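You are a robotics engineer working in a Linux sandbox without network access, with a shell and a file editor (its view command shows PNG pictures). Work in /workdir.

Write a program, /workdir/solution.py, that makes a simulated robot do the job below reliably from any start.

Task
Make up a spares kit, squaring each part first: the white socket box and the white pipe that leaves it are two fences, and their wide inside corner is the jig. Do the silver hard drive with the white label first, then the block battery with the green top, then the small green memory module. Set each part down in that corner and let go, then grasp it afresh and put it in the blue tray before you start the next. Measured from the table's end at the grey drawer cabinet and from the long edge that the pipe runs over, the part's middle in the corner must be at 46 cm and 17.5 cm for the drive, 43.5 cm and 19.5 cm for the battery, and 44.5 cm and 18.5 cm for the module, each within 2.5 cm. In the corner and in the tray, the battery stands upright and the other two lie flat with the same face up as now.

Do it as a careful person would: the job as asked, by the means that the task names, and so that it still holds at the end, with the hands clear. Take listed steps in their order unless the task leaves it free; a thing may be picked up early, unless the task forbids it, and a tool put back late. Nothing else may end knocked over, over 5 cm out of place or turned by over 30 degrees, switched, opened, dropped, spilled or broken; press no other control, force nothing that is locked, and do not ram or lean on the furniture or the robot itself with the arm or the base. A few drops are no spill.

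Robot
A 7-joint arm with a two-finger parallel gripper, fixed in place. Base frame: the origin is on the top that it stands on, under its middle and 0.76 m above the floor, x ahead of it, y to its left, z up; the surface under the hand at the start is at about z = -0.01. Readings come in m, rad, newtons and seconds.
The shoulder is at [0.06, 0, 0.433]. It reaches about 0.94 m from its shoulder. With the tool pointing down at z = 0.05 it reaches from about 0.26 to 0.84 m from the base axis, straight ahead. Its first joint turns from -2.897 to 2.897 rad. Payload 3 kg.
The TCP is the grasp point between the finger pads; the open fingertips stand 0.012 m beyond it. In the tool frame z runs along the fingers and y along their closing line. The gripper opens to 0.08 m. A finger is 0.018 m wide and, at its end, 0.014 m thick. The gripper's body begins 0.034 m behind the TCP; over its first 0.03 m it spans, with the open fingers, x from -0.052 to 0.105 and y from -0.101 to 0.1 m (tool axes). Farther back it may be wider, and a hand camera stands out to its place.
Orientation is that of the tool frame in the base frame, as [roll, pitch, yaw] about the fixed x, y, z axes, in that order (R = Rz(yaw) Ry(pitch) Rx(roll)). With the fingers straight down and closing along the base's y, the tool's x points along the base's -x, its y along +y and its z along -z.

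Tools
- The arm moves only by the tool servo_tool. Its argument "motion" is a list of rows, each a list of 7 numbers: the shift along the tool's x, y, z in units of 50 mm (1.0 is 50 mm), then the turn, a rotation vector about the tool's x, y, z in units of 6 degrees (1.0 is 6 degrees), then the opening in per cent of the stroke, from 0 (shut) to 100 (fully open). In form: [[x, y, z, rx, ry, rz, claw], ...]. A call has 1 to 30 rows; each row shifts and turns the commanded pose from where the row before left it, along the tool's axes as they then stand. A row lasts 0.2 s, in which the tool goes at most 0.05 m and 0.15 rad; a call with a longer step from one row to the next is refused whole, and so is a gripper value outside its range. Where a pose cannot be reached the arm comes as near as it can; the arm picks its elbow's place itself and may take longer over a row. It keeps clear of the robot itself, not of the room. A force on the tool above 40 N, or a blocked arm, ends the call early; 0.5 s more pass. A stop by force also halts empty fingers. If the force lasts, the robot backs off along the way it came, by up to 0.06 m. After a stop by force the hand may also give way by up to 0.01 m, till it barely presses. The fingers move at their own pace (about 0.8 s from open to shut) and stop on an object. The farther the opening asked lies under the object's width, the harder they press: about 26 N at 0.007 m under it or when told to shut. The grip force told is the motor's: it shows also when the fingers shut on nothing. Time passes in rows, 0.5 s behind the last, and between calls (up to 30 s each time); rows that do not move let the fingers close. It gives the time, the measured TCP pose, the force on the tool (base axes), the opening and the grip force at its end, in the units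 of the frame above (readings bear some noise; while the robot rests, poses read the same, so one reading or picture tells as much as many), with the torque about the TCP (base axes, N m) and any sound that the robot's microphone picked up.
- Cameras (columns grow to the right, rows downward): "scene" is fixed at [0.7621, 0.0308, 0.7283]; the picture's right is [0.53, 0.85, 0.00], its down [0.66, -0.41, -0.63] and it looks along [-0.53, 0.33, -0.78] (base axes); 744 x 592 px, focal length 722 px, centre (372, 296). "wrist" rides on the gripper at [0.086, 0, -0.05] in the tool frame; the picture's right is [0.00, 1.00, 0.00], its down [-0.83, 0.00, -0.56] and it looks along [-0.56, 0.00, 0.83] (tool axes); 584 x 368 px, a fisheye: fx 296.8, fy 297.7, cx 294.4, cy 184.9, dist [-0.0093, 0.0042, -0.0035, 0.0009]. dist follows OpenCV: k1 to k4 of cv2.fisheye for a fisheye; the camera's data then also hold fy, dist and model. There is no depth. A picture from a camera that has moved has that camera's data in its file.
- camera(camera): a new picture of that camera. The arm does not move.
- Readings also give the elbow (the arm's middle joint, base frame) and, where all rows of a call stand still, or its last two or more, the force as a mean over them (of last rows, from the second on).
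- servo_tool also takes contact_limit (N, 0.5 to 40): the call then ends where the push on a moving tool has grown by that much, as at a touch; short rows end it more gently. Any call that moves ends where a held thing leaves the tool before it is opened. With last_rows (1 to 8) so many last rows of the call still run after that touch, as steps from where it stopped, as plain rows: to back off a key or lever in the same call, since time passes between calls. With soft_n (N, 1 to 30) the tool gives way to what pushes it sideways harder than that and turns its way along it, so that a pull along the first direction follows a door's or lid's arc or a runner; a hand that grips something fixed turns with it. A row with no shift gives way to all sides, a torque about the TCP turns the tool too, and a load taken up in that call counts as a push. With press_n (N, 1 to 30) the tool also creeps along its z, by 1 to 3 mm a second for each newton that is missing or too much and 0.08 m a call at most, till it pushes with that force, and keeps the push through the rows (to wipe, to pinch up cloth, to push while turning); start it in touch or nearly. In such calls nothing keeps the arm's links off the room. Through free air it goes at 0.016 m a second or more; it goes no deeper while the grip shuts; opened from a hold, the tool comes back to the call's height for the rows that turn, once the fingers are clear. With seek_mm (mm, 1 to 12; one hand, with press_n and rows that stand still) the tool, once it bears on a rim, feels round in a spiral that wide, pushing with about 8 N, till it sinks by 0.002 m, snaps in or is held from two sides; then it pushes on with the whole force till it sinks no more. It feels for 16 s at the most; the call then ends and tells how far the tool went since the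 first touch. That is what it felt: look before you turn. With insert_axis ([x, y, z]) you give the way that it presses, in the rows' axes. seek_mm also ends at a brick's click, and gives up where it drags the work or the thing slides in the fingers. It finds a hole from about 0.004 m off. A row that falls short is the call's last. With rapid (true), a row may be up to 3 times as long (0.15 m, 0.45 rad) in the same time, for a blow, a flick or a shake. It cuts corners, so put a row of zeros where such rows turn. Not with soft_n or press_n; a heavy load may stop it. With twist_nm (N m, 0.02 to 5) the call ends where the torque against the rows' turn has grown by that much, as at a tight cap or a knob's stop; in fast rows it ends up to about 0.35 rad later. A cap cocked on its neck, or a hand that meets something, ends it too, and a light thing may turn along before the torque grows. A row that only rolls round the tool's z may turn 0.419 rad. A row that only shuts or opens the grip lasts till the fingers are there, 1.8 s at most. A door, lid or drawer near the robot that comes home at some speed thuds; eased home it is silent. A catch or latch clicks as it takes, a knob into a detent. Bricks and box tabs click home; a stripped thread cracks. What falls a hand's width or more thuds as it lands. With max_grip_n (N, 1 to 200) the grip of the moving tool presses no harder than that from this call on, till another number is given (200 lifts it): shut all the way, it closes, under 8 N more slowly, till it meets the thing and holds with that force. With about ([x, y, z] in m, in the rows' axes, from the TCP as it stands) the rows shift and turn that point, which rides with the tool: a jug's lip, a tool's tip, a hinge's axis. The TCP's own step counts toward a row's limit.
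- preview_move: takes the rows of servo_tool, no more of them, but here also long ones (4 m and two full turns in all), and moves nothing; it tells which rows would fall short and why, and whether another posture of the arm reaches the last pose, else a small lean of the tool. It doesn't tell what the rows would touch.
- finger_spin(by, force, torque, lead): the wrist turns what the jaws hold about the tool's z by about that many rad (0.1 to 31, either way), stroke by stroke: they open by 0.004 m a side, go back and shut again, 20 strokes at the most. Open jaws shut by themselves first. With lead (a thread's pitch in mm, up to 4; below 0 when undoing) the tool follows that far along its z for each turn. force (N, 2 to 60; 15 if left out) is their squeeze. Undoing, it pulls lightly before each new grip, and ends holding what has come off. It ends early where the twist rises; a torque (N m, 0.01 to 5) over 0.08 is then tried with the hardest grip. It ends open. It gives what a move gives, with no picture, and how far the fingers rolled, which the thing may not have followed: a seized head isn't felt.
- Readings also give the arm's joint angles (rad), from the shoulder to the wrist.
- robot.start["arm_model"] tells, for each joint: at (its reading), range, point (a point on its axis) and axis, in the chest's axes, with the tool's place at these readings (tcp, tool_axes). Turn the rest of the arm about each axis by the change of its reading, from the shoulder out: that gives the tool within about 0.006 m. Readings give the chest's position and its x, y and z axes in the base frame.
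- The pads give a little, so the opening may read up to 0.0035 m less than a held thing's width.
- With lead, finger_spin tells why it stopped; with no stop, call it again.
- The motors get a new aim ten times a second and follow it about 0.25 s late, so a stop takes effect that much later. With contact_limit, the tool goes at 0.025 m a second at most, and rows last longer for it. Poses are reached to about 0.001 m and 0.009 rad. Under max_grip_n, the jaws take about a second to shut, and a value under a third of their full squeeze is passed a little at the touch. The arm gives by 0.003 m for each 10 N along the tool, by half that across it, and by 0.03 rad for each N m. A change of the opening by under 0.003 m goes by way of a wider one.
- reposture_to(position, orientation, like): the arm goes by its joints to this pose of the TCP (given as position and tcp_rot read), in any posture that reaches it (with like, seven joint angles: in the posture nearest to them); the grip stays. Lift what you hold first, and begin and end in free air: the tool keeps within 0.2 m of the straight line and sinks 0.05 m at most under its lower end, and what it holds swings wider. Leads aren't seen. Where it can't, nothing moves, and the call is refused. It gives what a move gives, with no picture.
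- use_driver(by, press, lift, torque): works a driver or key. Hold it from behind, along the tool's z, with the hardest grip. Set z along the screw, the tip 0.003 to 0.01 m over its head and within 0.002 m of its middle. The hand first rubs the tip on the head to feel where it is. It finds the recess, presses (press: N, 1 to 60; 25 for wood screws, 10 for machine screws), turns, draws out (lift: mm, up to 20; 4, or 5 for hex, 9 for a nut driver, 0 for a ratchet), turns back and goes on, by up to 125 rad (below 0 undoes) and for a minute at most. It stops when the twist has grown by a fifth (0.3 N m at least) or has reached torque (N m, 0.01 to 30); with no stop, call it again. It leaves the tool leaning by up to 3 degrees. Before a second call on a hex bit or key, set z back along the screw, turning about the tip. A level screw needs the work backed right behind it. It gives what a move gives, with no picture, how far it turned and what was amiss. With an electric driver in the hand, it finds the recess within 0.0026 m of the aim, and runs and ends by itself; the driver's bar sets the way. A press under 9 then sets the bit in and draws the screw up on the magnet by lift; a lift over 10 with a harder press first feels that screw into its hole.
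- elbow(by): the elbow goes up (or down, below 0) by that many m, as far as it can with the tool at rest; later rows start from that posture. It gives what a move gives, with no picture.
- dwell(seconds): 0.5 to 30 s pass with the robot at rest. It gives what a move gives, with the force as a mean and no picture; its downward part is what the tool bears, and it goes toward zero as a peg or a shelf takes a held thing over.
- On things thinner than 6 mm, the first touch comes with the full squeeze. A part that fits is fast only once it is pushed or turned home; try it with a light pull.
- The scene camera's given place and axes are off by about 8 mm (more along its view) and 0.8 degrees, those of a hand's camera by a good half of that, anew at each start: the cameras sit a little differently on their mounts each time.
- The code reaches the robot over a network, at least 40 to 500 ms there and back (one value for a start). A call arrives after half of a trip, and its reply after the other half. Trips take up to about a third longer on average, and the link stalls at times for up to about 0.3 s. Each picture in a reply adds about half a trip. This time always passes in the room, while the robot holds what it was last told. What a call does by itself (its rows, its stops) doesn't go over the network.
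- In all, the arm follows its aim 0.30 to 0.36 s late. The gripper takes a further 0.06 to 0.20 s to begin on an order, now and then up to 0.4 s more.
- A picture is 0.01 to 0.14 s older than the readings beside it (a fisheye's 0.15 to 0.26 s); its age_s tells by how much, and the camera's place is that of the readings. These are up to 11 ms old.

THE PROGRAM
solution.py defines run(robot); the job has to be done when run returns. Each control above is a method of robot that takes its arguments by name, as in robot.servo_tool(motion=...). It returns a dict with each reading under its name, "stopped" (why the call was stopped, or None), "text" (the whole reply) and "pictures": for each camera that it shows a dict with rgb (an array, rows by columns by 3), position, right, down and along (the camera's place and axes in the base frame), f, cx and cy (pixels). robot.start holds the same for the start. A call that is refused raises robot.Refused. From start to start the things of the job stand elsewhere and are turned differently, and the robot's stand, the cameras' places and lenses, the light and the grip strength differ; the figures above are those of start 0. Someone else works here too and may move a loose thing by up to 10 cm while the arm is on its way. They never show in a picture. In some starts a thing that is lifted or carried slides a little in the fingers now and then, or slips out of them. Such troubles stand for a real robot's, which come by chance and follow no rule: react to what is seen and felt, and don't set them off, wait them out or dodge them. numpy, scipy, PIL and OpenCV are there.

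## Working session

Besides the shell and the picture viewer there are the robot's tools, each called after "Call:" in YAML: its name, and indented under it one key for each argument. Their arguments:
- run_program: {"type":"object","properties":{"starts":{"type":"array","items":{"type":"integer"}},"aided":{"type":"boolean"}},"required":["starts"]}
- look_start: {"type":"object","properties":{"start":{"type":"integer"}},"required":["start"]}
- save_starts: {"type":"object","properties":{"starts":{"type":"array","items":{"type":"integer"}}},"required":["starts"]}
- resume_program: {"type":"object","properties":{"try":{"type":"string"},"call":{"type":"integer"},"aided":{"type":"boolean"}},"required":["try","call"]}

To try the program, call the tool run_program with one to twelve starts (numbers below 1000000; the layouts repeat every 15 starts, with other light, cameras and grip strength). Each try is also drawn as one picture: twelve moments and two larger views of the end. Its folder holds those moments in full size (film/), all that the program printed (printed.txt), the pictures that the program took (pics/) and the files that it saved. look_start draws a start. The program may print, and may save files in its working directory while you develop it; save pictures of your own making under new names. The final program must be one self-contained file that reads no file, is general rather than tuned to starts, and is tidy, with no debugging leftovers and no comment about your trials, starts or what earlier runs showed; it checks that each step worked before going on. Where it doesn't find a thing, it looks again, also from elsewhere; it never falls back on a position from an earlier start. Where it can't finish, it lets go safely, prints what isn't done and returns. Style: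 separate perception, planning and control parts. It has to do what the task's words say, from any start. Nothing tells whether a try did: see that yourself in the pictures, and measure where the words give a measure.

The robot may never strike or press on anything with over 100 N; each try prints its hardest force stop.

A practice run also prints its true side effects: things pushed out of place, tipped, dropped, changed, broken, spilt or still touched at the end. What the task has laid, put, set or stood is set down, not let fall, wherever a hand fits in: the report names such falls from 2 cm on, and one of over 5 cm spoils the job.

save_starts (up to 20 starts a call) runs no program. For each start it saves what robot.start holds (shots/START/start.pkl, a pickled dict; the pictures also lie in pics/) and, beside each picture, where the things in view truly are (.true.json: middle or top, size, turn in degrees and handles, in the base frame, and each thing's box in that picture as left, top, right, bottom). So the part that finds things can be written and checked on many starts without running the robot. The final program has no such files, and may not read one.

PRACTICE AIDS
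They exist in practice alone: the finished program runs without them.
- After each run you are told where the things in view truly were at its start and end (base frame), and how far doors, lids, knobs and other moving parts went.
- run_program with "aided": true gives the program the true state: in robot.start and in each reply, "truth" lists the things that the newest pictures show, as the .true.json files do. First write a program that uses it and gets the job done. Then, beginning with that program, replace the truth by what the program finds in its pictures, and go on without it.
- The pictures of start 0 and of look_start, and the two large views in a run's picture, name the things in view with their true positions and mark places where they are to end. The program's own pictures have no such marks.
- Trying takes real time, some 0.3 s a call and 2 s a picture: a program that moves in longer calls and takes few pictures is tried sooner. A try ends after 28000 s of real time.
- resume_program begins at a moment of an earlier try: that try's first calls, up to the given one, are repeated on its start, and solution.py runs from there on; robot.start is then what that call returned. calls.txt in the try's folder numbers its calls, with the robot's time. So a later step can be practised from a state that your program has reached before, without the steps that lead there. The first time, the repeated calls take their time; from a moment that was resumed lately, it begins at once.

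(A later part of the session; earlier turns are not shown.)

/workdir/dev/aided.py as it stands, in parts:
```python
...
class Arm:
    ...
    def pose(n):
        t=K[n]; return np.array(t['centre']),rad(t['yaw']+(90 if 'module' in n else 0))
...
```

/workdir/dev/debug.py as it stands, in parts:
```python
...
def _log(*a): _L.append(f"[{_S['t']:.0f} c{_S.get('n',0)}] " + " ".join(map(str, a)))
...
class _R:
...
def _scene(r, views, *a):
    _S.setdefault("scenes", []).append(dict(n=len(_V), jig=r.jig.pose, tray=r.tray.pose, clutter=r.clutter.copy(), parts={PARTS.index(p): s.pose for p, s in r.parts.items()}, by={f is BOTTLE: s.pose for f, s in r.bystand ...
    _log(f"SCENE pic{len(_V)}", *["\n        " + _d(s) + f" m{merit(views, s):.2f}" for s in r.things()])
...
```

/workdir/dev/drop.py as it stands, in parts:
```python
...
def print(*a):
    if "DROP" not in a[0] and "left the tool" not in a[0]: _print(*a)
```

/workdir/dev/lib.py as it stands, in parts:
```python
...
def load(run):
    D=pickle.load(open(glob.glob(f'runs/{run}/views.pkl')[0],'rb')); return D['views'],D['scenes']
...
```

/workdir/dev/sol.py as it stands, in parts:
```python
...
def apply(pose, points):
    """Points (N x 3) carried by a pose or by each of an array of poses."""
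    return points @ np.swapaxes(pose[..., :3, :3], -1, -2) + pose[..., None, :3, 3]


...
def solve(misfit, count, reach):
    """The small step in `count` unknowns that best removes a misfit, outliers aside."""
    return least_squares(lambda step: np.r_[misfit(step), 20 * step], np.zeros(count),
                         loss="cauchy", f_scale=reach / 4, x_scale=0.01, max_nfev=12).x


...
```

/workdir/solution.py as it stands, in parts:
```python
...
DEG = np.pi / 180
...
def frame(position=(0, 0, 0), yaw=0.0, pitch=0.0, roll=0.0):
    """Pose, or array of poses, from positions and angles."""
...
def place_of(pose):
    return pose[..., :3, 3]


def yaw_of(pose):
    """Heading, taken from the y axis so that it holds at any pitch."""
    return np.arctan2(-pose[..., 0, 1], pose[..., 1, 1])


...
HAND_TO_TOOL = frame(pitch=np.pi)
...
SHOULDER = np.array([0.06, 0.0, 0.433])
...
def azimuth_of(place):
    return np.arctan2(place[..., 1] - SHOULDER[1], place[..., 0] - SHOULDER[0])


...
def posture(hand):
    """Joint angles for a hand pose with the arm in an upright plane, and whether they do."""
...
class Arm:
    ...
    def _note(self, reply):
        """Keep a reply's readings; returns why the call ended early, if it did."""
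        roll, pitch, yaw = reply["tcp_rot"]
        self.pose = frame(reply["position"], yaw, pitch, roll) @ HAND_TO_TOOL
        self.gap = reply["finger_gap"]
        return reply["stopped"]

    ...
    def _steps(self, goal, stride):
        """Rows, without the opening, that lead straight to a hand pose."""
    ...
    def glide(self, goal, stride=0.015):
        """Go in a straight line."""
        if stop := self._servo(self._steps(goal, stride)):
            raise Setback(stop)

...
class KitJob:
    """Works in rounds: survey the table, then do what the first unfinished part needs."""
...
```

Call:
run_program:
  starts: [212]
  aided: true

```text
start 212: the program crashed; ended at 133 s after 60 calls; force stops 0; side effects: none; picture: runs/035_start212/film.png
truly, at the start (base frame, m): spare hard drive middle [0.278, 0.377, 0.004], turned 8.0 degrees; blue parts tray top [0.27, 0.189, 0.003], turned 3.0 degrees; block battery middle [0.37, 0.496, 0.024], turned 0.0 degrees; spare memory module middle [0.495, 0.402, 0.002], turned -12.0 degrees; hair dryer plug middle [-0.065, 0.475, 0.049], turned 0.0 degrees; hair dryer cord middle [-0.108, 0.226, 0.006]; slim disc drive middle [-0.294, 0.38, 0.027], turned -4.0 degrees; socket box switch middle [0.145, 0.476, 0.045], turned to 12.0 degrees (shut -12.0, open 12.0); network plug middle [-0.163, 0.573, 0.005], turned -17.0 degrees; network plug middle [-0.134, 0.586, 0.005], turned -47.0 degrees; usb plug middle [-0.273, 0.541, 0.004], turned 178.0 degrees; silver laptop lid middle [-0.401, 0.376, 0.017], turned to -0.0 degrees (shut 0.0, open 130.0); silver laptop middle [-0.401, 0.378, 0.006], turned 0.0 degrees; phone charger usb plug middle [-0.308, 0.575, 0.012], turned -179.0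 degrees; three-pin plug middle [-0.265, 0.621, 0.02], turned 25.0 degrees; phone charger middle [-0.341, 0.574, 0.012], turned -179.0 degrees
truly, at the end (base frame, m): spare hard drive middle [0.278, 0.377, 0.004], turned 8.0 degrees; orange work table top [-0.373, 0.29, 0.0], turned 0.0 degrees; blue parts tray top [0.27, 0.189, 0.003], turned 3.0 degrees; block battery middle [0.37, 0.496, 0.024], turned 0.0 degrees; spare memory module middle [0.495, 0.402, 0.002], turned -12.0 degrees; hair dryer plug middle [-0.065, 0.475, 0.049], turned 0.0 degrees; network plug middle [-0.134, 0.586, 0.005], turned -47.0 degrees; network plug middle [-0.163, 0.573, 0.005], turned -17.0 degrees; socket box switch middle [0.145, 0.476, 0.045], turned to 12.0 degrees (shut -12.0, open 12.0); three-pin plug middle [-0.265, 0.621, 0.02], turned 25.0 degrees; usb plug middle [-0.273, 0.541, 0.004], turned 178.0 degrees; phone charger usb plug middle [-0.308, 0.575, 0.012], turned -179.0 degrees; foam wiping pad middle [0.225, 0.64, 0.012]; phone charger lead middle [-0.292, 0.646, 0.003]; blue network lead middle [-0.312, 0.616, 0.014]; spare white lead middle [-0.32, 0.597, 0.016]
truly, parts that move: socket box switch turns from -12 (shut) to 12 (open) degrees: 12 at the start, 12 to 12 on the way, 12 at the end; silver laptop lid turns from 0 (shut) to 130 (open) degrees: -0 at the start, -0 to -0 on the way, -0 at the end
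Traceback (most recent call last):
  File "solution.py", line 1511, in run
    job.get_bearings()
    ~~~~~~~~~~~~~~~~^^
  File "solution.py", line 1236, in get_bearings
    raise Setback("the table is not felt where it was seen")
<run_path>.Setback: the table is not felt where it was seen
```

```bash
cd /workdir && cut -c1-200 runs/035_start212/log.txt | head -40
```

```text
[1 c1]    . dwell 0  [-0.0776, 0.327, 0.2825] F [0.5, 0.7, 0.1] gap 0.0799 q [ 0.8  -0.88  1.3   2.76  1.05  1.03  1.23] 
[3 c2]    . servo_tool 5  [-0.0941, 0.3678, 0.3397] F [-0.4, 0.2, 0.6] gap 0.0799 q [ 0.67 -1.    1.25  2.58  1.    1.25  1.23] 
[3 c3] REFUSED reposture_to [-0.095  0.369  0.34 ] [ 1.97 -0.31  0.    2.67  0.    0.79  1.97] it found no way there; nothing moved
[5 c4]    . servo_tool 3  [-0.1103, 0.4048, 0.3394] F [0.1, 0.4, -0.8] gap 0.0799 q [ 0.49 -1.12  1.34  2.44  1.11  1.37  1.18] 
[5 c5] REFUSED reposture_to [-0.111  0.406  0.34 ] [ 1.97 -0.19  0.    2.54  0.    0.79  1.97] it found no way there; nothing moved
[7 c6]    . servo_tool 3  [-0.1278, 0.444, 0.3403] F [0.4, 1.0, -1.1] gap 0.0799 q [ 0.35 -1.16  1.4   2.31  1.15  1.42  1.19] 
[7 c7] REFUSED reposture_to [-0.126  0.442  0.34 ] [ 1.97 -0.08  0.    2.41  0.    0.8   1.97] it found no way there; nothing moved
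[9 c8]    . servo_tool 3  [-0.1413, 0.4786, 0.3409] F [-1.2, 0.3, 0.6] gap 0.0799 q [ 0.25 -1.14  1.46  2.18  1.15  1.42  1.22] 
[9 c9] REFUSED reposture_to [-0.142  0.479  0.34 ] [1.97 0.03 0.   2.28 0.   0.83 1.97] it found no way there; nothing moved
[11 c10]    . servo_tool 3  [-0.1575, 0.5169, 0.3409] F [0.0, 0.1, -1.0] gap 0.0799 q [ 0.13 -1.14  1.51  2.04  1.16  1.43  1.25] 
[11 c11] REFUSED reposture_to [-0.157  0.516  0.34 ] [1.97 0.14 0.   2.14 0.   0.86 1.97] it found no way there; nothing moved
[13 c12]    . servo_tool 1  [-0.1576, 0.5167, 0.3394] F [-0.6, 0.1, 0.6] gap 0.0799 q [ 0.13 -1.14  1.51  2.04  1.16  1.43  1.25] 
[13 c14] REFUSED reposture_to [0.137 0.375 0.31 ] [ 1.37 -0.3   0.    2.75  0.    0.69  1.58] it found no way there; nothing moved
[20 c15]    . servo_tool 22  [-0.0366, 0.4589, 0.3271] F [-0.2, -0.8, 0.3] gap 0.0799 q [ 0.1  -1.6   1.32  2.34  1.42  1.77  0.98] 
[21 c16]    . dwell 0  [-0.0367, 0.459, 0.3271] F [-0.3, 0.4, -0.2] gap 0.0799 q [ 0.1  -1.6   1.32  2.34  1.42  1.77  0.98] 
[21 c18] REFUSED reposture_to [0.163 0.305 0.31 ] [ 1.25 -0.51  0.    2.93  0.    0.73  0.32] it found no way there; nothing moved
[23 c19]    . servo_tool 17  [-0.0367, 0.459, 0.3271] F [0.4, 0.3, 0.1] gap 0.0799 q [ 0.1  -1.6   1.32  2.34  1.42  1.77  0.98] 
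[24 c20]    . dwell 0  [-0.0367, 0.459, 0.3271] F [-0.7, -0.8, -0.5] gap 0.0799 q [ 0.1  -1.6   1.32  2.34  1.42  1.77  0.98] 
[24 c22] REFUSED reposture_to [0.238 0.299 0.31 ] [ 1.03 -0.42  0.    2.85  0.    0.71 -1.03] it found no way there; nothing moved
[26 c23]    . servo_tool 22  [-0.0367, 0.459, 0.3271] F [0.3, 0.8, -0.9] gap 0.0799 q [ 0.1  -1.6   1.32  2.34  1.42  1.77  0.98] 
[28 c24]    . dwell 0  [-0.0367, 0.459, 0.3271] F [0.1, 0.4, -0.7] gap 0.0799 q [ 0.1  -1.6   1.32  2.34  1.42  1.77  0.98] 
[28 c26] REFUSED reposture_to [0.275 0.365 0.31 ] [ 1.04 -0.18  0.    2.62  0.    0.7  -2.16] it found no way there; nothing moved
[30 c27]    . servo_tool 30  [-0.0357, 0.4588, 0.3273] F [0.0, 0.5, -0.9] gap 0.0799 q [ 0.1  -1.6   1.32  2.34  1.42  1.77  0.98] 
[31 c28]    . servo_tool 1  [-0.045, 0.4646, 0.3258] F [-0.4, 0.3, 0.5] gap 0.0799 q [ 0.11 -1.54  1.34  2.32  1.4   1.72  1.11] 
[32 c29]    . dwell 0  [-0.0453, 0.4647, 0.326] F [-0.6, 0.3, 0.3] gap 0.0799 q [ 0.11 -1.54  1.34  2.32  1.4   1.72  1.11] 
[32 c31] REFUSED reposture_to [0.231 0.426 0.31 ] [ 1.19 -0.08  0.    2.51  0.    0.71 -3.14] it found no way there; nothing moved
[34 c32]    . servo_tool 19  [-0.0352, 0.4636, 0.3259] F [0.2, 0.0, -0.1] gap 0.0799 q [ 0.1  -1.54  1.34  2.33  1.39  1.72  1.15] 
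[36 c33]    . dwell 0  [-0.0351, 0.4636, 0.3258] F [-0.1, 0.5, 0.3] gap 0.0799 q [ 0.1  -1.54  1.34  2.33  1.39  1.72  1.15] 
[36 c34] CAL [ 2.   1.2 -4.7] [ 3.2 -4.7 -4. ] 0.0
[36 c34] SCENE pic6 
        jig40 [0.153 0.524 0.   ] y180 t0 q0.00 m0.00 
        tray18 [0.271 0.186 0.   ] y3 t0 q0.77 m0.40 
        drive7 [0.278 0.376 0.   ] y8 t0 q1.00 err [-0.1 -0.8] -0d tilt 0 m0.97
[36 c35] REFUSED reposture_to [-0.027  0.615  0.298] [ 1.71  0.37  0.    1.93  0.    0.84 -3.  ] it found no way there; nothing moved
[44 c36]    . servo_tool 14  [-0.0311, 0.5442, 0.3103] F [-0.6, 0.2, -0.4] gap 0.0799 q [-0.13 -1.56  1.39  2.07  1.47  1.72  1.9 ] 
[46 c37]    . dwell 0  [-0.0312, 0.5441, 0.3103] F [-0.3, -0.5, 0.5] gap 0.0799 q [-0.13 -1.56  1.39  2.07  1.47  1.72  1.9 ] 
[46 c39] REFUSED reposture_to [-0.027  0.615  0.178] [ 1.71  0.59  0.    1.94  0.    0.62 -3.  ] it found no way there; nothing moved
[48 c40]    . servo_tool 11  [-0.031, 0.5447, 0.3091] F [0.3, 0.6, 0.0] gap 0.0799 q [-0.13 -1.56  1.4   2.07  1.47  1.72  1.9 ] 
[49 c41]    . dwell 0  [-0.031, 0.5447, 0.309] F [-0.7, -0.5, 0.0] gap 0.0799 q [-0.13 -1.56  1.4   2.07  1.47  1.72  1.9 ] 
[49 c43] REFUSED reposture_to [-0.027  0.615  0.098] [ 1.71  0.76  0.    1.88  0.    0.49 -3.  ] it found no way there; nothing moved
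```

```bash
cd /workdir && sed -n 36,75p runs/032_start212/calls.txt | cut -c1-220; cat runs/032_start212/printed.txt; grep -n "STAND" -A3 src/a_models.py | head -20; ls runs/035_start212/pics | head -20; python3 - <<'EOF'
import pickle
d=pickle.load(open('shots/32/start.pkl','rb')); print(d.keys()); print(d['arm_model'])
EOF
```

```text
36 80.8 s servo_tool
37 84.2 s servo_tool
38 91.2 s servo_tool
39 98.2 s servo_tool
40 105.1 s servo_tool
41 112.2 s servo_tool
42 118.1 s servo_tool
43 119.5 s dwell
44 120.7 s servo_tool
45 122.0 s servo_tool
46 123.6 s servo_tool
47 124.8 s servo_tool
48 127.3 s servo_tool
49 128.6 s servo_tool
50 129.8 s dwell
51 130.2 s camera
52 131.8 s servo_tool
53 133.3 s dwell
54 133.6 s camera
55 135.8 s servo_tool
56 137.2 s dwell
57 137.5 s camera
58 139.2 s servo_tool
59 140.6 s dwell
60 141.0 s camera
61 146.6 s reposture_to
62 147.9 s dwell
63 148.2 s camera
64 155.6 s servo_tool
65 157.0 s servo_tool
66 158.3 s dwell
67 158.7 s camera
68 160.6 s servo_tool
69 161.9 s dwell
70 162.3 s camera
71 163.9 s servo_tool
72 165.2 s dwell
73 165.6 s camera
74 167.5 s servo_tool
75 168.7 s servo_tool
Setback: the table is not felt where it was seen
Setback: the tray is not in sight
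Setback: the tray is not in sight
Setback: the jig is not in clear sight
Setback: the tray is not in sight
Setback: the jig is not in clear sight
Setback: the held thing left the tool; the commanded pose is now the measured one
The kit is complete: all three parts were squared and are in the tray.
234:STAND = block(-0.21, 0.145, -0.13, 0.23, 0, 0.1)    # the plate that carries the arm
235-
236-
000_scene.json
000_scene.png
000_wrist.json
000_wrist.png
015_scene.json
015_scene.png
020_wrist.json
020_wrist.png
024_wrist.json
024_wrist.png
029_wrist.json
029_wrist.png
035_wrist.json
035_wrist.png
040_wrist.json
040_wrist.png
045_wrist.json
045_wrist.png
050_wrist.json
050_wrist.png
dict_keys(['stopped', 'text', 'time', 'position', 'tcp_rot', 'wrist_force', 'wrist_torque', 'finger_gap', 'grasp_force', 'joint angles', 'elbow', 'chest position', 'chest axes', 'pictures', 'arm_model'])
{'at': [2.23612, 0.18151, -0.36268, 2.178, 0.08971, 0.79517, 1.81584], 'range': [[-2.86234, 2.86234], [-1.72788, 1.72788], [-2.86234, 2.86234], [0.10472, 3.03687], [-2.86234, 2.86234], [-0.57596, 3.12414], [-3.64774, 2.07694]], 'point': [[0.06, 0.0, 0.0], [0.06, 0.0, 0.0], [0.0248, 0.0449, 0.3108], [0.001, 0.1226, 0.2969], [-0.0867, 0.4427, 0.0869], [-0.0867, 0.4427, 0.0869], [-0.108, 0.5282, -0.0201]], 'axis': [[0.0, 0.0, 1.0], [-0.7868, -0.6173, 0.0], [-0.1114, 0.142, 0.9836], [-0.951, -0.3025, -0.0641], [-0.1733, 0.693, -0.6998], [-0.9701, -0.2426, 0.0], [-0.0001, 0.0005, -1.0]], 'slides': [False, False, False, False, False, False, False], 'tcp': [-0.108, 0.5282, -0.1201], 'tool_axes': [[-1.0, -0.0001, 0.0001], [-0.0001, 1.0, 0.0005], [-0.0001, 0.0005, -1.0]]}
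```

View /workdir/runs/035_start212/film.png

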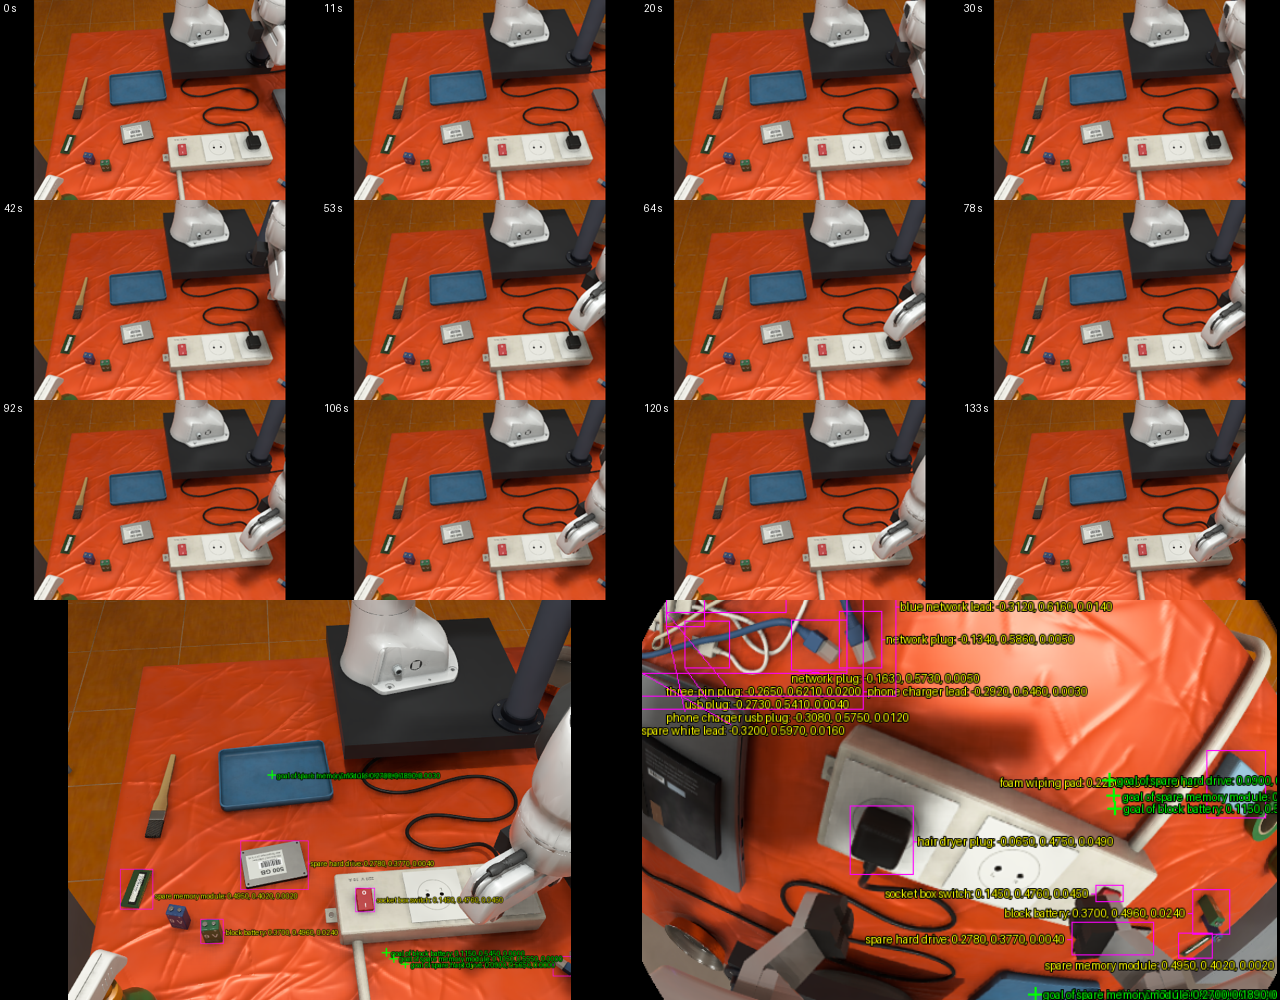

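```bash
cd /workdir && grep -n reposture runs/032_start212/calls.txt | head -30 | tr '\n' ';'; python3 - <<'EOF'
import json,glob,numpy as np,cv2
np.set_printoptions(precision=3,suppress=True,linewidth=200)
fs=sorted(glob.glob('runs/032_start212/pics/*wrist.json'))[:56]
for f in fs:
    d=json.load(open(f)); print(f[-14:-11],np.array(d['position']),end=' | ')
print()
fs=sorted(glob.glob('runs/032_start212/pics/*scene.json')); print(fs); print(json.load(open(fs[0])))
ims=[cv2.imread(f[:-4]+'png') for f in fs]
while len(ims)<4: ims.append(ims[0]*0)
cv2.imwrite('dev/m1.png',np.vstack([np.hstack(ims[:2]),np.hstack(ims[-2:])]))
EOF
```

```text
61:61 146.6 s reposture_to;116:116 228.9 s reposture_to;119:119 232.6 s reposture_to;178:178 332.0 s reposture_to;181:181 335.6 s reposture_to;209:209 387.9 s reposture_to;212:212 392.5 s reposture_to;215:215 397.4 s reposture_to;218:218 402.1 s reposture_to;221:221 406.5 s reposture_to;224:224 416.0 s reposture_to;236:236 447.4 s reposture_to;237:237 450.7 s reposture_to;238:238 453.9 s reposture_to;241:241 458.6 s reposture_to;244:244 463.5 s reposture_to;248:248 469.5 s reposture_to;252:252 475.1 s reposture_to;256:256 483.6 s reposture_to;257:257 485.4 s reposture_to;267:267 506.3 s reposture_to;268:268 507.7 s reposture_to;269:269 509.2 s reposture_to;270:270 510.5 s reposture_to;271:271 511.9 s reposture_to;272:272 513.4 s reposture_to;290:290 554.2 s reposture_to;291:291 556.4 s reposture_to;292:292 558.3 s reposture_to;297:297 569.5 s reposture_to;000 [-0.164  0.327  0.333] | 008 [-0.113  0.342  0.383] | 012 [-0.113  0.342  0.383] | 017 [-0.113  0.342  0.383] | 023 [-0.123  0.351  0.383] | 027 [-0.114  0.359  0.382] | 032 [-0.114  0.361  0.382] | 037 [-0.114  0.361  0.382] | 041 [-0.114  0.361  0.382] | 077 [-0.08   0.547  0.231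] | 082 [-0.08   0.547  0.231] | 086 [-0.087  0.539  0.24 ] | 091 [-0.087  0.539  0.24 ] | 095 [-0.271  0.151  0.483] | 101 [-0.231  0.162  0.45 ] | 105 [-0.221  0.163  0.447] | 110 [-0.221  0.163  0.447] | 115 [-0.221  0.163  0.447] | 120 [-0.221  0.163  0.447] | 131 [-0.221  0.163  0.391] | 135 [-0.221  0.163  0.391] | 141 [-0.221  0.163  0.391] | 146 [-0.22   0.163  0.391] | 152 [-0.204  0.107  0.385] | 162 [-0.2    0.111  0.392] | 166 [-0.197  0.125  0.399] | 169 [-0.26   0.174  0.484] | 173 [-0.303  0.022  0.483] | 177 [-0.279 -0.134  0.484] | 183 [-0.019 -0.167  0.437] | 187 [-0.05  -0.119  0.423] | 191 [-0.049 -0.118  0.423] | 196 [-0.049 -0.118  0.423] | 201 [-0.368  0.196  0.363] | 213 [-0.328  0.215  0.387] | 217 [-0.328  0.215  0.387] | 223 [-0.349  0.134  0.383] | 228 [-0.348  0.191  0.38 ] | 233 [-0.327  0.234  0.379] | 243 [-0.327  0.235  0.392] | 247 [-0.327  0.235  0.392] | 250 [-0.248  0.195  0.484] | 254 [-0.301  0.046  0.484] | 258 [-0.288 -0.111  0.484] | 263 [-0.014 -0.227  0.411] | 268 [-0.014 -0.227  0.411] | 272 [-0.039 -0.184  0.397] | 276 [-0.062 -0.169  0.393] | 280 [-0.054 -0.174  0.393] | 290 [0.052 0.393 0.36 ] | 293 [0.111 0.236 0.361] | 296 [0.279 0.223 0.361] | 300 [0.361 0.369 0.361] | 303 [0.263 0.506 0.36 ] | 306 [-0.026  0.703  0.347] | 309 [-0.029  0.702  0.227] | 
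['runs/032_start212/pics/000_scene.json', 'runs/032_start212/pics/003_scene.json', 'runs/032_start212/pics/127_scene.json', 'runs/032_start212/pics/208_scene.json', 'runs/032_start212/pics/287_scene.json']
{'position': [0.2397, 0.8566, 0.7734], 'right': [-0.9961, 0.0881, 0.0], 'down': [0.0693, 0.7841, -0.6167], 'along': [-0.0543, -0.6143, -0.7872], 'f': 813.3, 'cx': 372.0, 'cy': 296.0, 'age_s': 0.087}
```

```bash
cd /workdir && python3 - <<'EOF'
import json,glob,numpy as np,cv2,pickle
from scipy.spatial.transform import Rotation as Rot
np.set_printoptions(precision=3,suppress=True,linewidth=200)
P='runs/032_start212/pics/'
ims=[cv2.imread(P+f'{n:03d}_wrist.png') for n in (0,95,101,169,173,177)]
top=np.vstack([np.hstack(ims[:3]),np.hstack(ims[3:])])
sc=np.hstack([cv2.resize(cv2.imread(P+f'{n:03d}_scene.png'),(584,465)) for n in (127,208,287)])
cv2.imwrite('dev/m1.png',np.vstack([top,sc]))
m=pickle.load(open('shots/32/start.pkl','rb'))['arm_model']
def fk(q):
    pts=np.array(m['point']+[m['tcp']]); ax=np.array(m['axis'])
    for i in range(7):
        R=Rot.from_rotvec(ax[i]*(q[i]-m['at'][i]))
        pts[i+1:]=R.apply(pts[i+1:]-pts[i])+pts[i]; ax[i:]=R.apply(ax[i:])
    return pts+[0,0,.433]
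for q in ([0.805,-0.883,1.295,2.765,1.047,1.033,1.23],[0.53,-1.4,1.22,2.71,1.19,1.56,0.98],[0.13,-1.14,1.51,2.04,1.16,1.43,1.25],[0.1,-1.6,1.32,2.34,1.42,1.77,0.98],[-0.13,-1.56,1.39,2.07,1.47,1.72,1.9]):
    print(*fk(q)[[2,3,4,7]])
EOF
```

```text
[-0.109 -0.176  0.634] [-0.157 -0.111  0.651] [-0.107  0.244  0.489] [-0.077  0.326  0.282]
[-0.209 -0.157  0.487] [-0.244 -0.088  0.515] [-0.076  0.266  0.541] [-0.025  0.338  0.334]
[-0.225 -0.037  0.565] [-0.233  0.045  0.569] [-0.183  0.434  0.549] [-0.155  0.517  0.342]
[-0.254 -0.032  0.424] [-0.263  0.048  0.444] [-0.091  0.39   0.533] [-0.036  0.459  0.326]
[-0.253  0.041  0.436] [-0.243  0.121  0.451] [-0.083  0.474  0.518] [-0.03   0.545  0.311]
```

View /workdir/dev/m1.png

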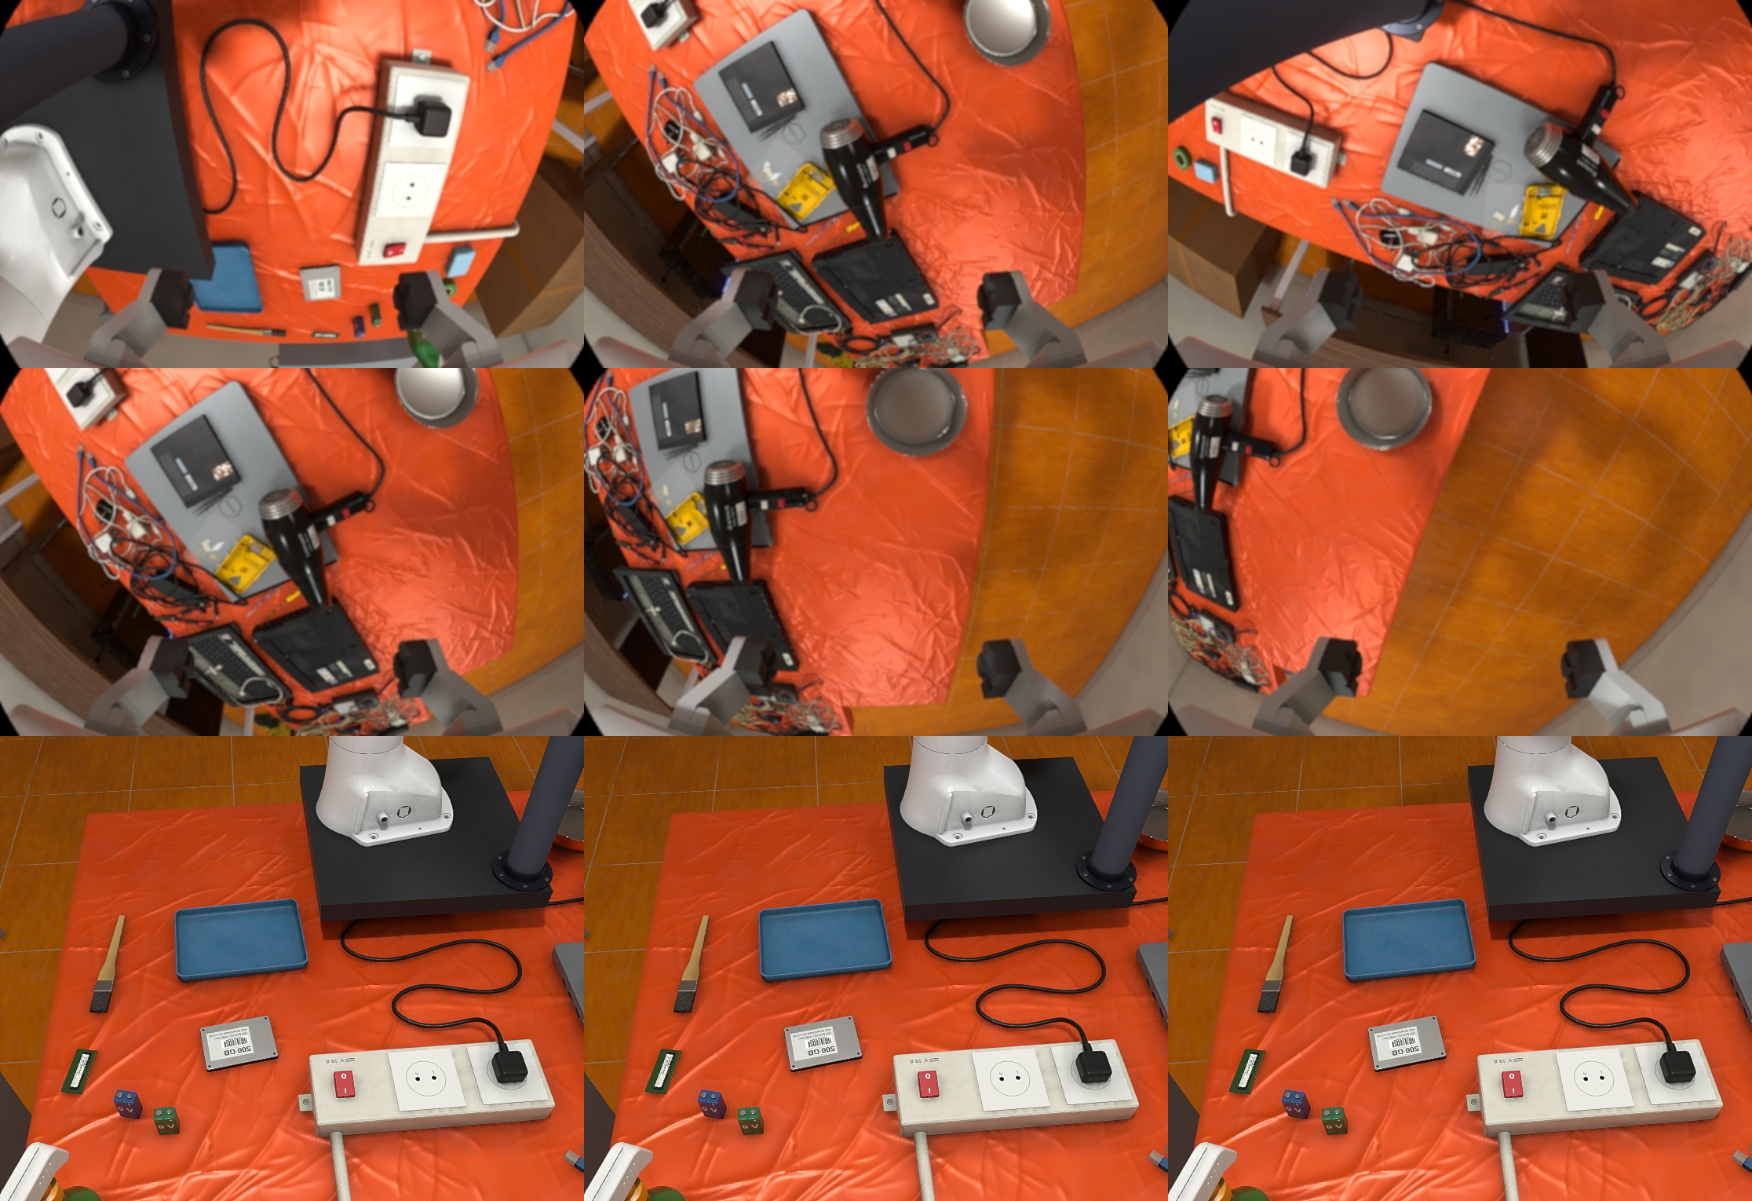

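```bash
cd /workdir && cat > dev/fk.py <<'EOF'
import json,glob,numpy as np,cv2,pickle
from scipy.spatial.transform import Rotation as Rot
np.set_printoptions(precision=3,suppress=True,linewidth=200)
m=pickle.load(open('shots/32/start.pkl','rb'))['arm_model']
def fk(q):
    pts=np.array(m['point']+[m['tcp']]); ax=np.array(m['axis'])
    for i in range(7):
        R=Rot.from_rotvec(ax[i]*(q[i]-m['at'][i]))
        pts[i+1:]=R.apply(pts[i+1:]-pts[i])+pts[i]; ax[i:]=R.apply(ax[i:])
    return pts+[0,0,.433]
EOF
python3 - <<'EOF'
import sys; sys.path.insert(0,'dev')
from fk import *
d=json.load(open('runs/032_start212/pics/127_scene.json'))
def ray(u,v): return np.array(d['along'])+np.array(d['right'])*(u-d['cx'])/d['f']+np.array(d['down'])*(v-d['cy'])/d['f']
r=ray(665,168); p=np.array(d['position']); print('post foot',p+r*(0.105-p[2])/r[2])
for a,b in (([0.13,-1.14,1.51,2.04,1.16,1.43,1.25],[1.97,0.14,0,2.14,0,0.86,1.97]),([0.86,-1.,1.12,2.72,0.94,1.21,1.26],[1.37,-0.3,0,2.75,0,0.69,1.58])):
  print()
  for t in np.linspace(0,1,6): print(*fk(np.array(a)*(1-t)+np.array(b)*t)[[3,4,7]])
# which saved scene pictures show the post's upper part
out=[]
for f in glob.glob('shots/*/pics/*scene.json'):
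    d=json.load(open(f)); best=0
    for z in np.arange(.1,1.2,.02):
        v=np.array([-.16,.19,z])-d['position']; w=v@d['along']
        u=d['cx']+d['f']*(v@d['right'])/w; vv=d['cy']+d['f']*(v@d['down'])/w
        if w>0 and 0<u<744 and 0<vv<592: best=z
    out.append((round(best,2),f))
print(sorted(out)[-5:])
EOF
```

```text
post foot [-0.171  0.173  0.105]

[-0.233  0.045  0.569] [-0.183  0.434  0.549] [-0.155  0.517  0.342]
[-0.175 -0.04   0.656] [-0.196  0.35   0.691] [-0.204  0.479  0.507]
[-0.083 -0.068  0.719] [-0.143  0.318  0.762] [-0.185  0.46   0.592]
[-0.001 -0.033  0.752] [-0.092  0.349  0.749] [-0.153  0.481  0.578]
[0.034 0.041 0.756] [-0.087  0.404  0.668] [-0.147  0.511  0.479]
[0.011 0.116 0.734] [-0.123  0.434  0.547] [-0.157  0.515  0.34 ]

[-0.157 -0.138  0.634] [-0.106  0.241  0.548] [-0.079  0.328  0.342]
[-0.111 -0.132  0.678] [-0.067  0.246  0.58 ] [-0.048  0.342  0.377]
[-0.062 -0.115  0.713] [-0.019  0.256  0.591] [-0.007  0.357  0.39 ]
[-0.017 -0.088  0.738] [0.03  0.269 0.582] [0.041 0.37  0.381]
[ 0.024 -0.054  0.753] [0.076 0.281 0.555] [0.089 0.377 0.352]
[ 0.057 -0.014  0.759] [0.119 0.288 0.516] [0.136 0.374 0.309]
[(np.float64(0.36), 'shots/152/pics/000_scene.json'), (np.float64(0.38), 'shots/129/pics/000_scene.json'), (np.float64(0.38), 'shots/21/pics/000_scene.json'), (np.float64(0.38), 'shots/26/pics/000_scene.json'), (np.float64(0.44), 'shots/32/pics/000_scene.json')]
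```

```bash
cd /workdir && cat > dev/stuck2.py <<'EOF'
def run(robot):
    r = _R(robot)
    job = KitJob(r); arm = job.arm
    def rep(goal):
        angles = Rotation.from_matrix((goal @ HAND_TO_TOOL)[:3, :3]).as_euler("xyz")
        try:
            arm._note(r.reposture_to(position=place_of(goal).tolist(), orientation=angles.tolist(), like=posture(goal)[0].tolist()))
            return True
        except robot.Refused as e: pass
    try:
        for z in (0.34, 0.37, 0.40, 0.43, 0.46, 0.5, 0.55, 0.6):
            arm.glide(frame((*arm.pose[:2, 3], z), yaw_of(arm.pose)))
            if rep(frame((0.137, 0.375, 0.31), yaw_of(arm.pose))): break
    finally: open("log.txt", "w").write("\n".join(_L) + "\n")
EOF
cat src/*.py dev/debug.py dev/stuck2.py > solution.py
```

```text
(no output)
```

Call:
run_program:
  starts: [212]
  aided: true

```text
start 212: the program ran to its end; ended at 17 s after 17 calls; force stops 0; side effects: none; picture: runs/036_start212/film.png
truly, at the start (base frame, m): spare hard drive middle [0.278, 0.377, 0.004], turned 8.0 degrees; blue parts tray top [0.27, 0.189, 0.003], turned 3.0 degrees; block battery middle [0.37, 0.496, 0.024], turned 0.0 degrees; spare memory module middle [0.495, 0.402, 0.002], turned -12.0 degrees; hair dryer plug middle [-0.065, 0.475, 0.049], turned 0.0 degrees; hair dryer cord middle [-0.108, 0.226, 0.006]; slim disc drive middle [-0.294, 0.38, 0.027], turned -4.0 degrees; socket box switch middle [0.145, 0.476, 0.045], turned to 12.0 degrees (shut -12.0, open 12.0); network plug middle [-0.163, 0.573, 0.005], turned -17.0 degrees; network plug middle [-0.134, 0.586, 0.005], turned -47.0 degrees; usb plug middle [-0.273, 0.541, 0.004], turned 178.0 degrees; silver laptop lid middle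 [-0.401, 0.376, 0.017], turned to -0.0 degrees (shut 0.0, open 130.0); silver laptop middle [-0.401, 0.378, 0.006], turned 0.0 degrees; phone charger usb plug middle [-0.308, 0.575, 0.012], turned -179.0 degrees; three-pin plug middle [-0.265, 0.621, 0.02], turned 25.0 degrees; phone charger middle [-0.341, 0.574, 0.012], turned -179.0 degrees
truly, at the end (base frame, m): spare hard drive middle [0.278, 0.377, 0.004], turned 8.0 degrees; orange work table top [-0.373, 0.29, 0.0], turned 0.0 degrees; blue parts tray top [0.27, 0.189, 0.003], turned 3.0 degrees; block battery middle [0.37, 0.496, 0.024], turned 0.0 degrees; spare memory module middle [0.495, 0.402, 0.002], turned -12.0 degrees
truly, parts that move: socket box switch turns from -12 (shut) to 12 (open) degrees: 12 at the start, 12 to 12 on the way, 12 at the end; silver laptop lid turns from 0 (shut) to 130 (open) degrees: -0 at the start, -0 to -0 on the way, -0 at the end
```

```bash
cd /workdir && cut -c1-200 runs/036_start212/log.txt | head -40
```

```text
[1 c1]    . dwell 0  [-0.0776, 0.327, 0.2825] F [0.5, 0.7, 0.1] gap 0.0799 q [ 0.8  -0.88  1.3   2.76  1.05  1.03  1.23] 
[3 c2]    . servo_tool 4  [-0.0766, 0.3263, 0.3396] F [-0.4, 0.2, 0.6] gap 0.0799 q [ 0.86 -1.    1.12  2.72  0.94  1.21  1.26] 
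[3 c3] REFUSED reposture_to [0.137 0.375 0.31 ] [ 1.37 -0.3   0.    2.75  0.    0.69  1.37] it found no way there; nothing moved
[5 c4]    . servo_tool 3  [-0.0767, 0.3255, 0.3698] F [0.2, 0.2, -0.7] gap 0.0799 q [ 0.87 -1.02  1.04  2.69  0.87  1.29  1.27] 
[5 c5] REFUSED reposture_to [0.137 0.375 0.31 ] [ 1.37 -0.3   0.    2.75  0.    0.69  1.37] it found no way there; nothing moved
[7 c6]    . servo_tool 3  [-0.0774, 0.3275, 0.4002] F [0.4, 0.9, -1.1] gap 0.0799 q [ 0.87 -1.03  0.97  2.64  0.81  1.35  1.29] 
[7 c7] REFUSED reposture_to [0.137 0.375 0.31 ] [ 1.37 -0.3   0.    2.75  0.    0.69  1.37] it found no way there; nothing moved
[9 c8]    . servo_tool 2  [-0.0774, 0.3267, 0.4299] F [-1.2, 0.2, 0.6] gap 0.0799 q [ 0.84 -1.08  0.92  2.59  0.79  1.45  1.28] 
[9 c9] REFUSED reposture_to [0.137 0.375 0.31 ] [ 1.37 -0.3   0.    2.75  0.    0.69  1.37] it found no way there; nothing moved
[11 c10]    . servo_tool 3  [-0.0778, 0.3274, 0.4616] F [0.0, 0.0, -1.0] gap 0.0799 q [ 0.83 -1.07  0.87  2.52  0.74  1.51  1.29] 
[11 c11] REFUSED reposture_to [0.137 0.375 0.31 ] [ 1.37 -0.3   0.    2.75  0.    0.69  1.37] it found no way there; nothing moved
[13 c12]    . servo_tool 3  [-0.0778, 0.328, 0.4985] F [-0.6, 0.1, 0.6] gap 0.0799 q [ 0.79 -1.09  0.82  2.44  0.7   1.6   1.28] 
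[13 c13] REFUSED reposture_to [0.137 0.375 0.31 ] [ 1.37 -0.3   0.    2.75  0.    0.69  1.37] it found no way there; nothing moved
[15 c14]    . servo_tool 4  [-0.0773, 0.3272, 0.5505] F [0.5, 0.2, 0.6] gap 0.0799 q [ 0.74 -1.08  0.76  2.31  0.66  1.72  1.27] 
[15 c15] REFUSED reposture_to [0.137 0.375 0.31 ] [ 1.37 -0.3   0.    2.75  0.    0.69  1.37] it found no way there; nothing moved
[17 c16]    . servo_tool 4  [-0.0771, 0.3268, 0.6006] F [0.8, -0.2, -0.3] gap 0.0799 q [ 0.68 -1.04  0.72  2.17  0.62  1.83  1.27] 
[17 c17] REFUSED reposture_to [0.137 0.375 0.31 ] [ 1.37 -0.3   0.    2.75  0.    0.69  1.37] it found no way there; nothing moved
```

View /workdir/shots/32/pics/000_scene.png

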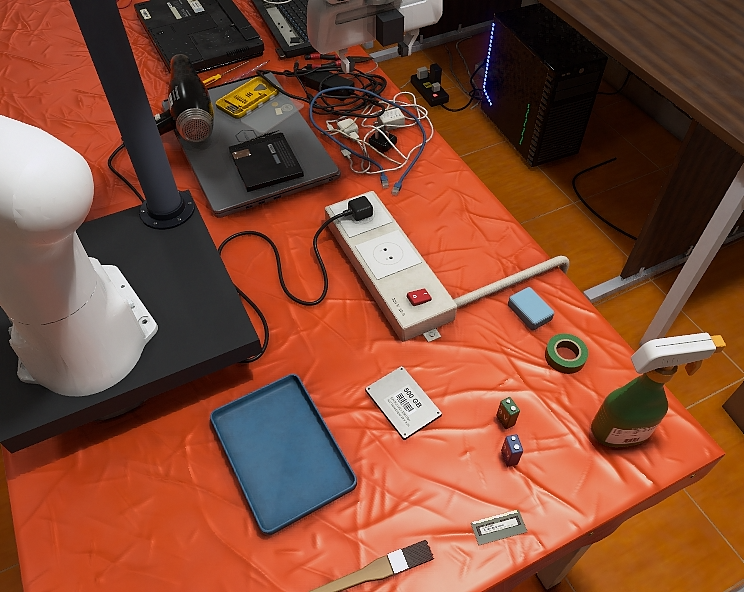

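```bash
cd /workdir && python3 - <<'EOF'
import sys; sys.path.insert(0,'dev')
from fk import *
def cam(f):
    d=json.load(open(f))
    return np.array(d['position']),lambda u,v: np.array(d['along'])+np.array(d['right'])*(u-d['cx'])/d['f']+np.array(d['down'])*(v-d['cy'])/d['f']
p1,r1=cam('runs/032_start212/pics/127_scene.json'); p2,r2=cam('shots/32/pics/000_scene.json')
print(p1,p2)
r=r2(166,208); print(p2+r*(0.105-p2[2])/r[2])
n1=np.cross(r1(665,168),r1(724,0)); n2=np.cross(r2(166,208),r2(95,0))
for z in (.1,.2,.3,.4,.6):
    print(np.linalg.solve([n1,n2,[0,0,1]],[n1@p1,n2@p2,z]))
for q in ([0.68,-1.04,0.72,2.17,0.62,1.83,1.27],):
    print(*fk(q)[[2,3,4,7]])
EOF
cat runs/032_start212/pics/000_wrist.json; ls runs/036_start212/film
```

```text
[0.24  0.857 0.773] [0.666 0.148 0.844]
[-0.162  0.178  0.105]
[-0.168  0.179  0.1  ]
[-0.165  0.179  0.2  ]
[-0.162  0.18   0.3  ]
[-0.159  0.181  0.4  ]
[-0.154  0.182  0.6  ]
[-0.152 -0.171  0.593] [-0.162 -0.109  0.646] [-0.105  0.245  0.807] [-0.079  0.327  0.599]
{"position": [-0.1642, 0.3271, 0.333], "right": [0.0007, 1.0, 0.0001], "down": [0.8275, -0.0007, 0.5613], "along": [0.5613, -0.0004, -0.8275], "f": 296.8, "cx": 294.4, "cy": 184.9, "fy": 297.7, "dist": [-0.0093, 0.0042, -0.0035, 0.0009], "model": "fisheye", "age_s": 0.19}00_0s.png
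01_0s.png
02_5s.png
03_5s.png
04_5s.png
05_11s.png
06_11s.png
07_17s.png
08_17s.png
09_17s.png
10_17s.png
11_17s.png
```

View /workdir/runs/036_start212/film.png

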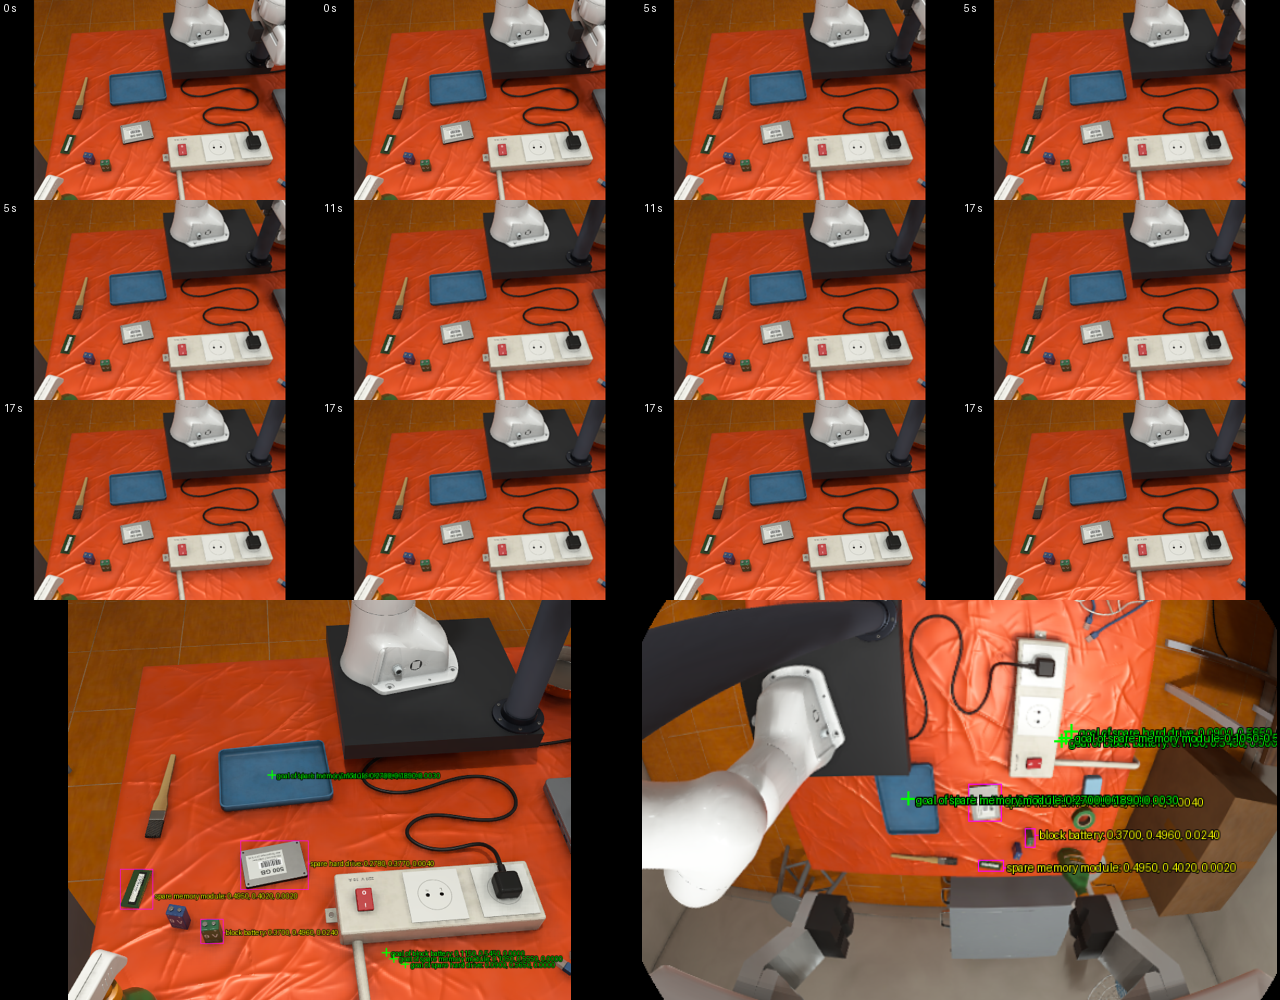

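```bash
cd /workdir && cat > dev/stuck2.py <<'EOF'
def run(robot):
    r = _R(robot)
    job = KitJob(r); arm = job.arm
    start = arm.pose
    def rows_of(poses):
        rows = []
        for p in poses:
            rows.append(arm._steps(p, 0.045)); arm.pose = p
        arm.pose = start
        rows = np.concatenate(rows)
        return np.c_[rows, np.full(len(rows), 100)].tolist()
    try:
        az = azimuth_of(place_of(start))
        for z in (0.3, 0.34, 0.42, 0.5, 0.6):
            for rad in (0.355, 0.30, 0.40):
                for k in (1, 0, 2):
                    poses = [frame((*start[:2, 3], z), yaw_of(start))]
                    for a in np.arange(1, 6) * -10 * DEG:
                        p = place_of(frame(SHOULDER, az + a) @ frame((rad, 0, 0)))
                        poses.append(frame((p[0], p[1], z), yaw_of(start) + k * a))
                    rows = rows_of(poses)
                    try: _log(z, rad, k, len(rows), robot.preview_move(motion=rows)["text"])
                    except robot.Refused as e: _log(z, rad, k, "ref", e)
    finally: open("log.txt", "w").write("\n".join(_L) + "\n")
EOF
cat src/*.py dev/debug.py dev/stuck2.py > solution.py
```

```text
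(no output)
```

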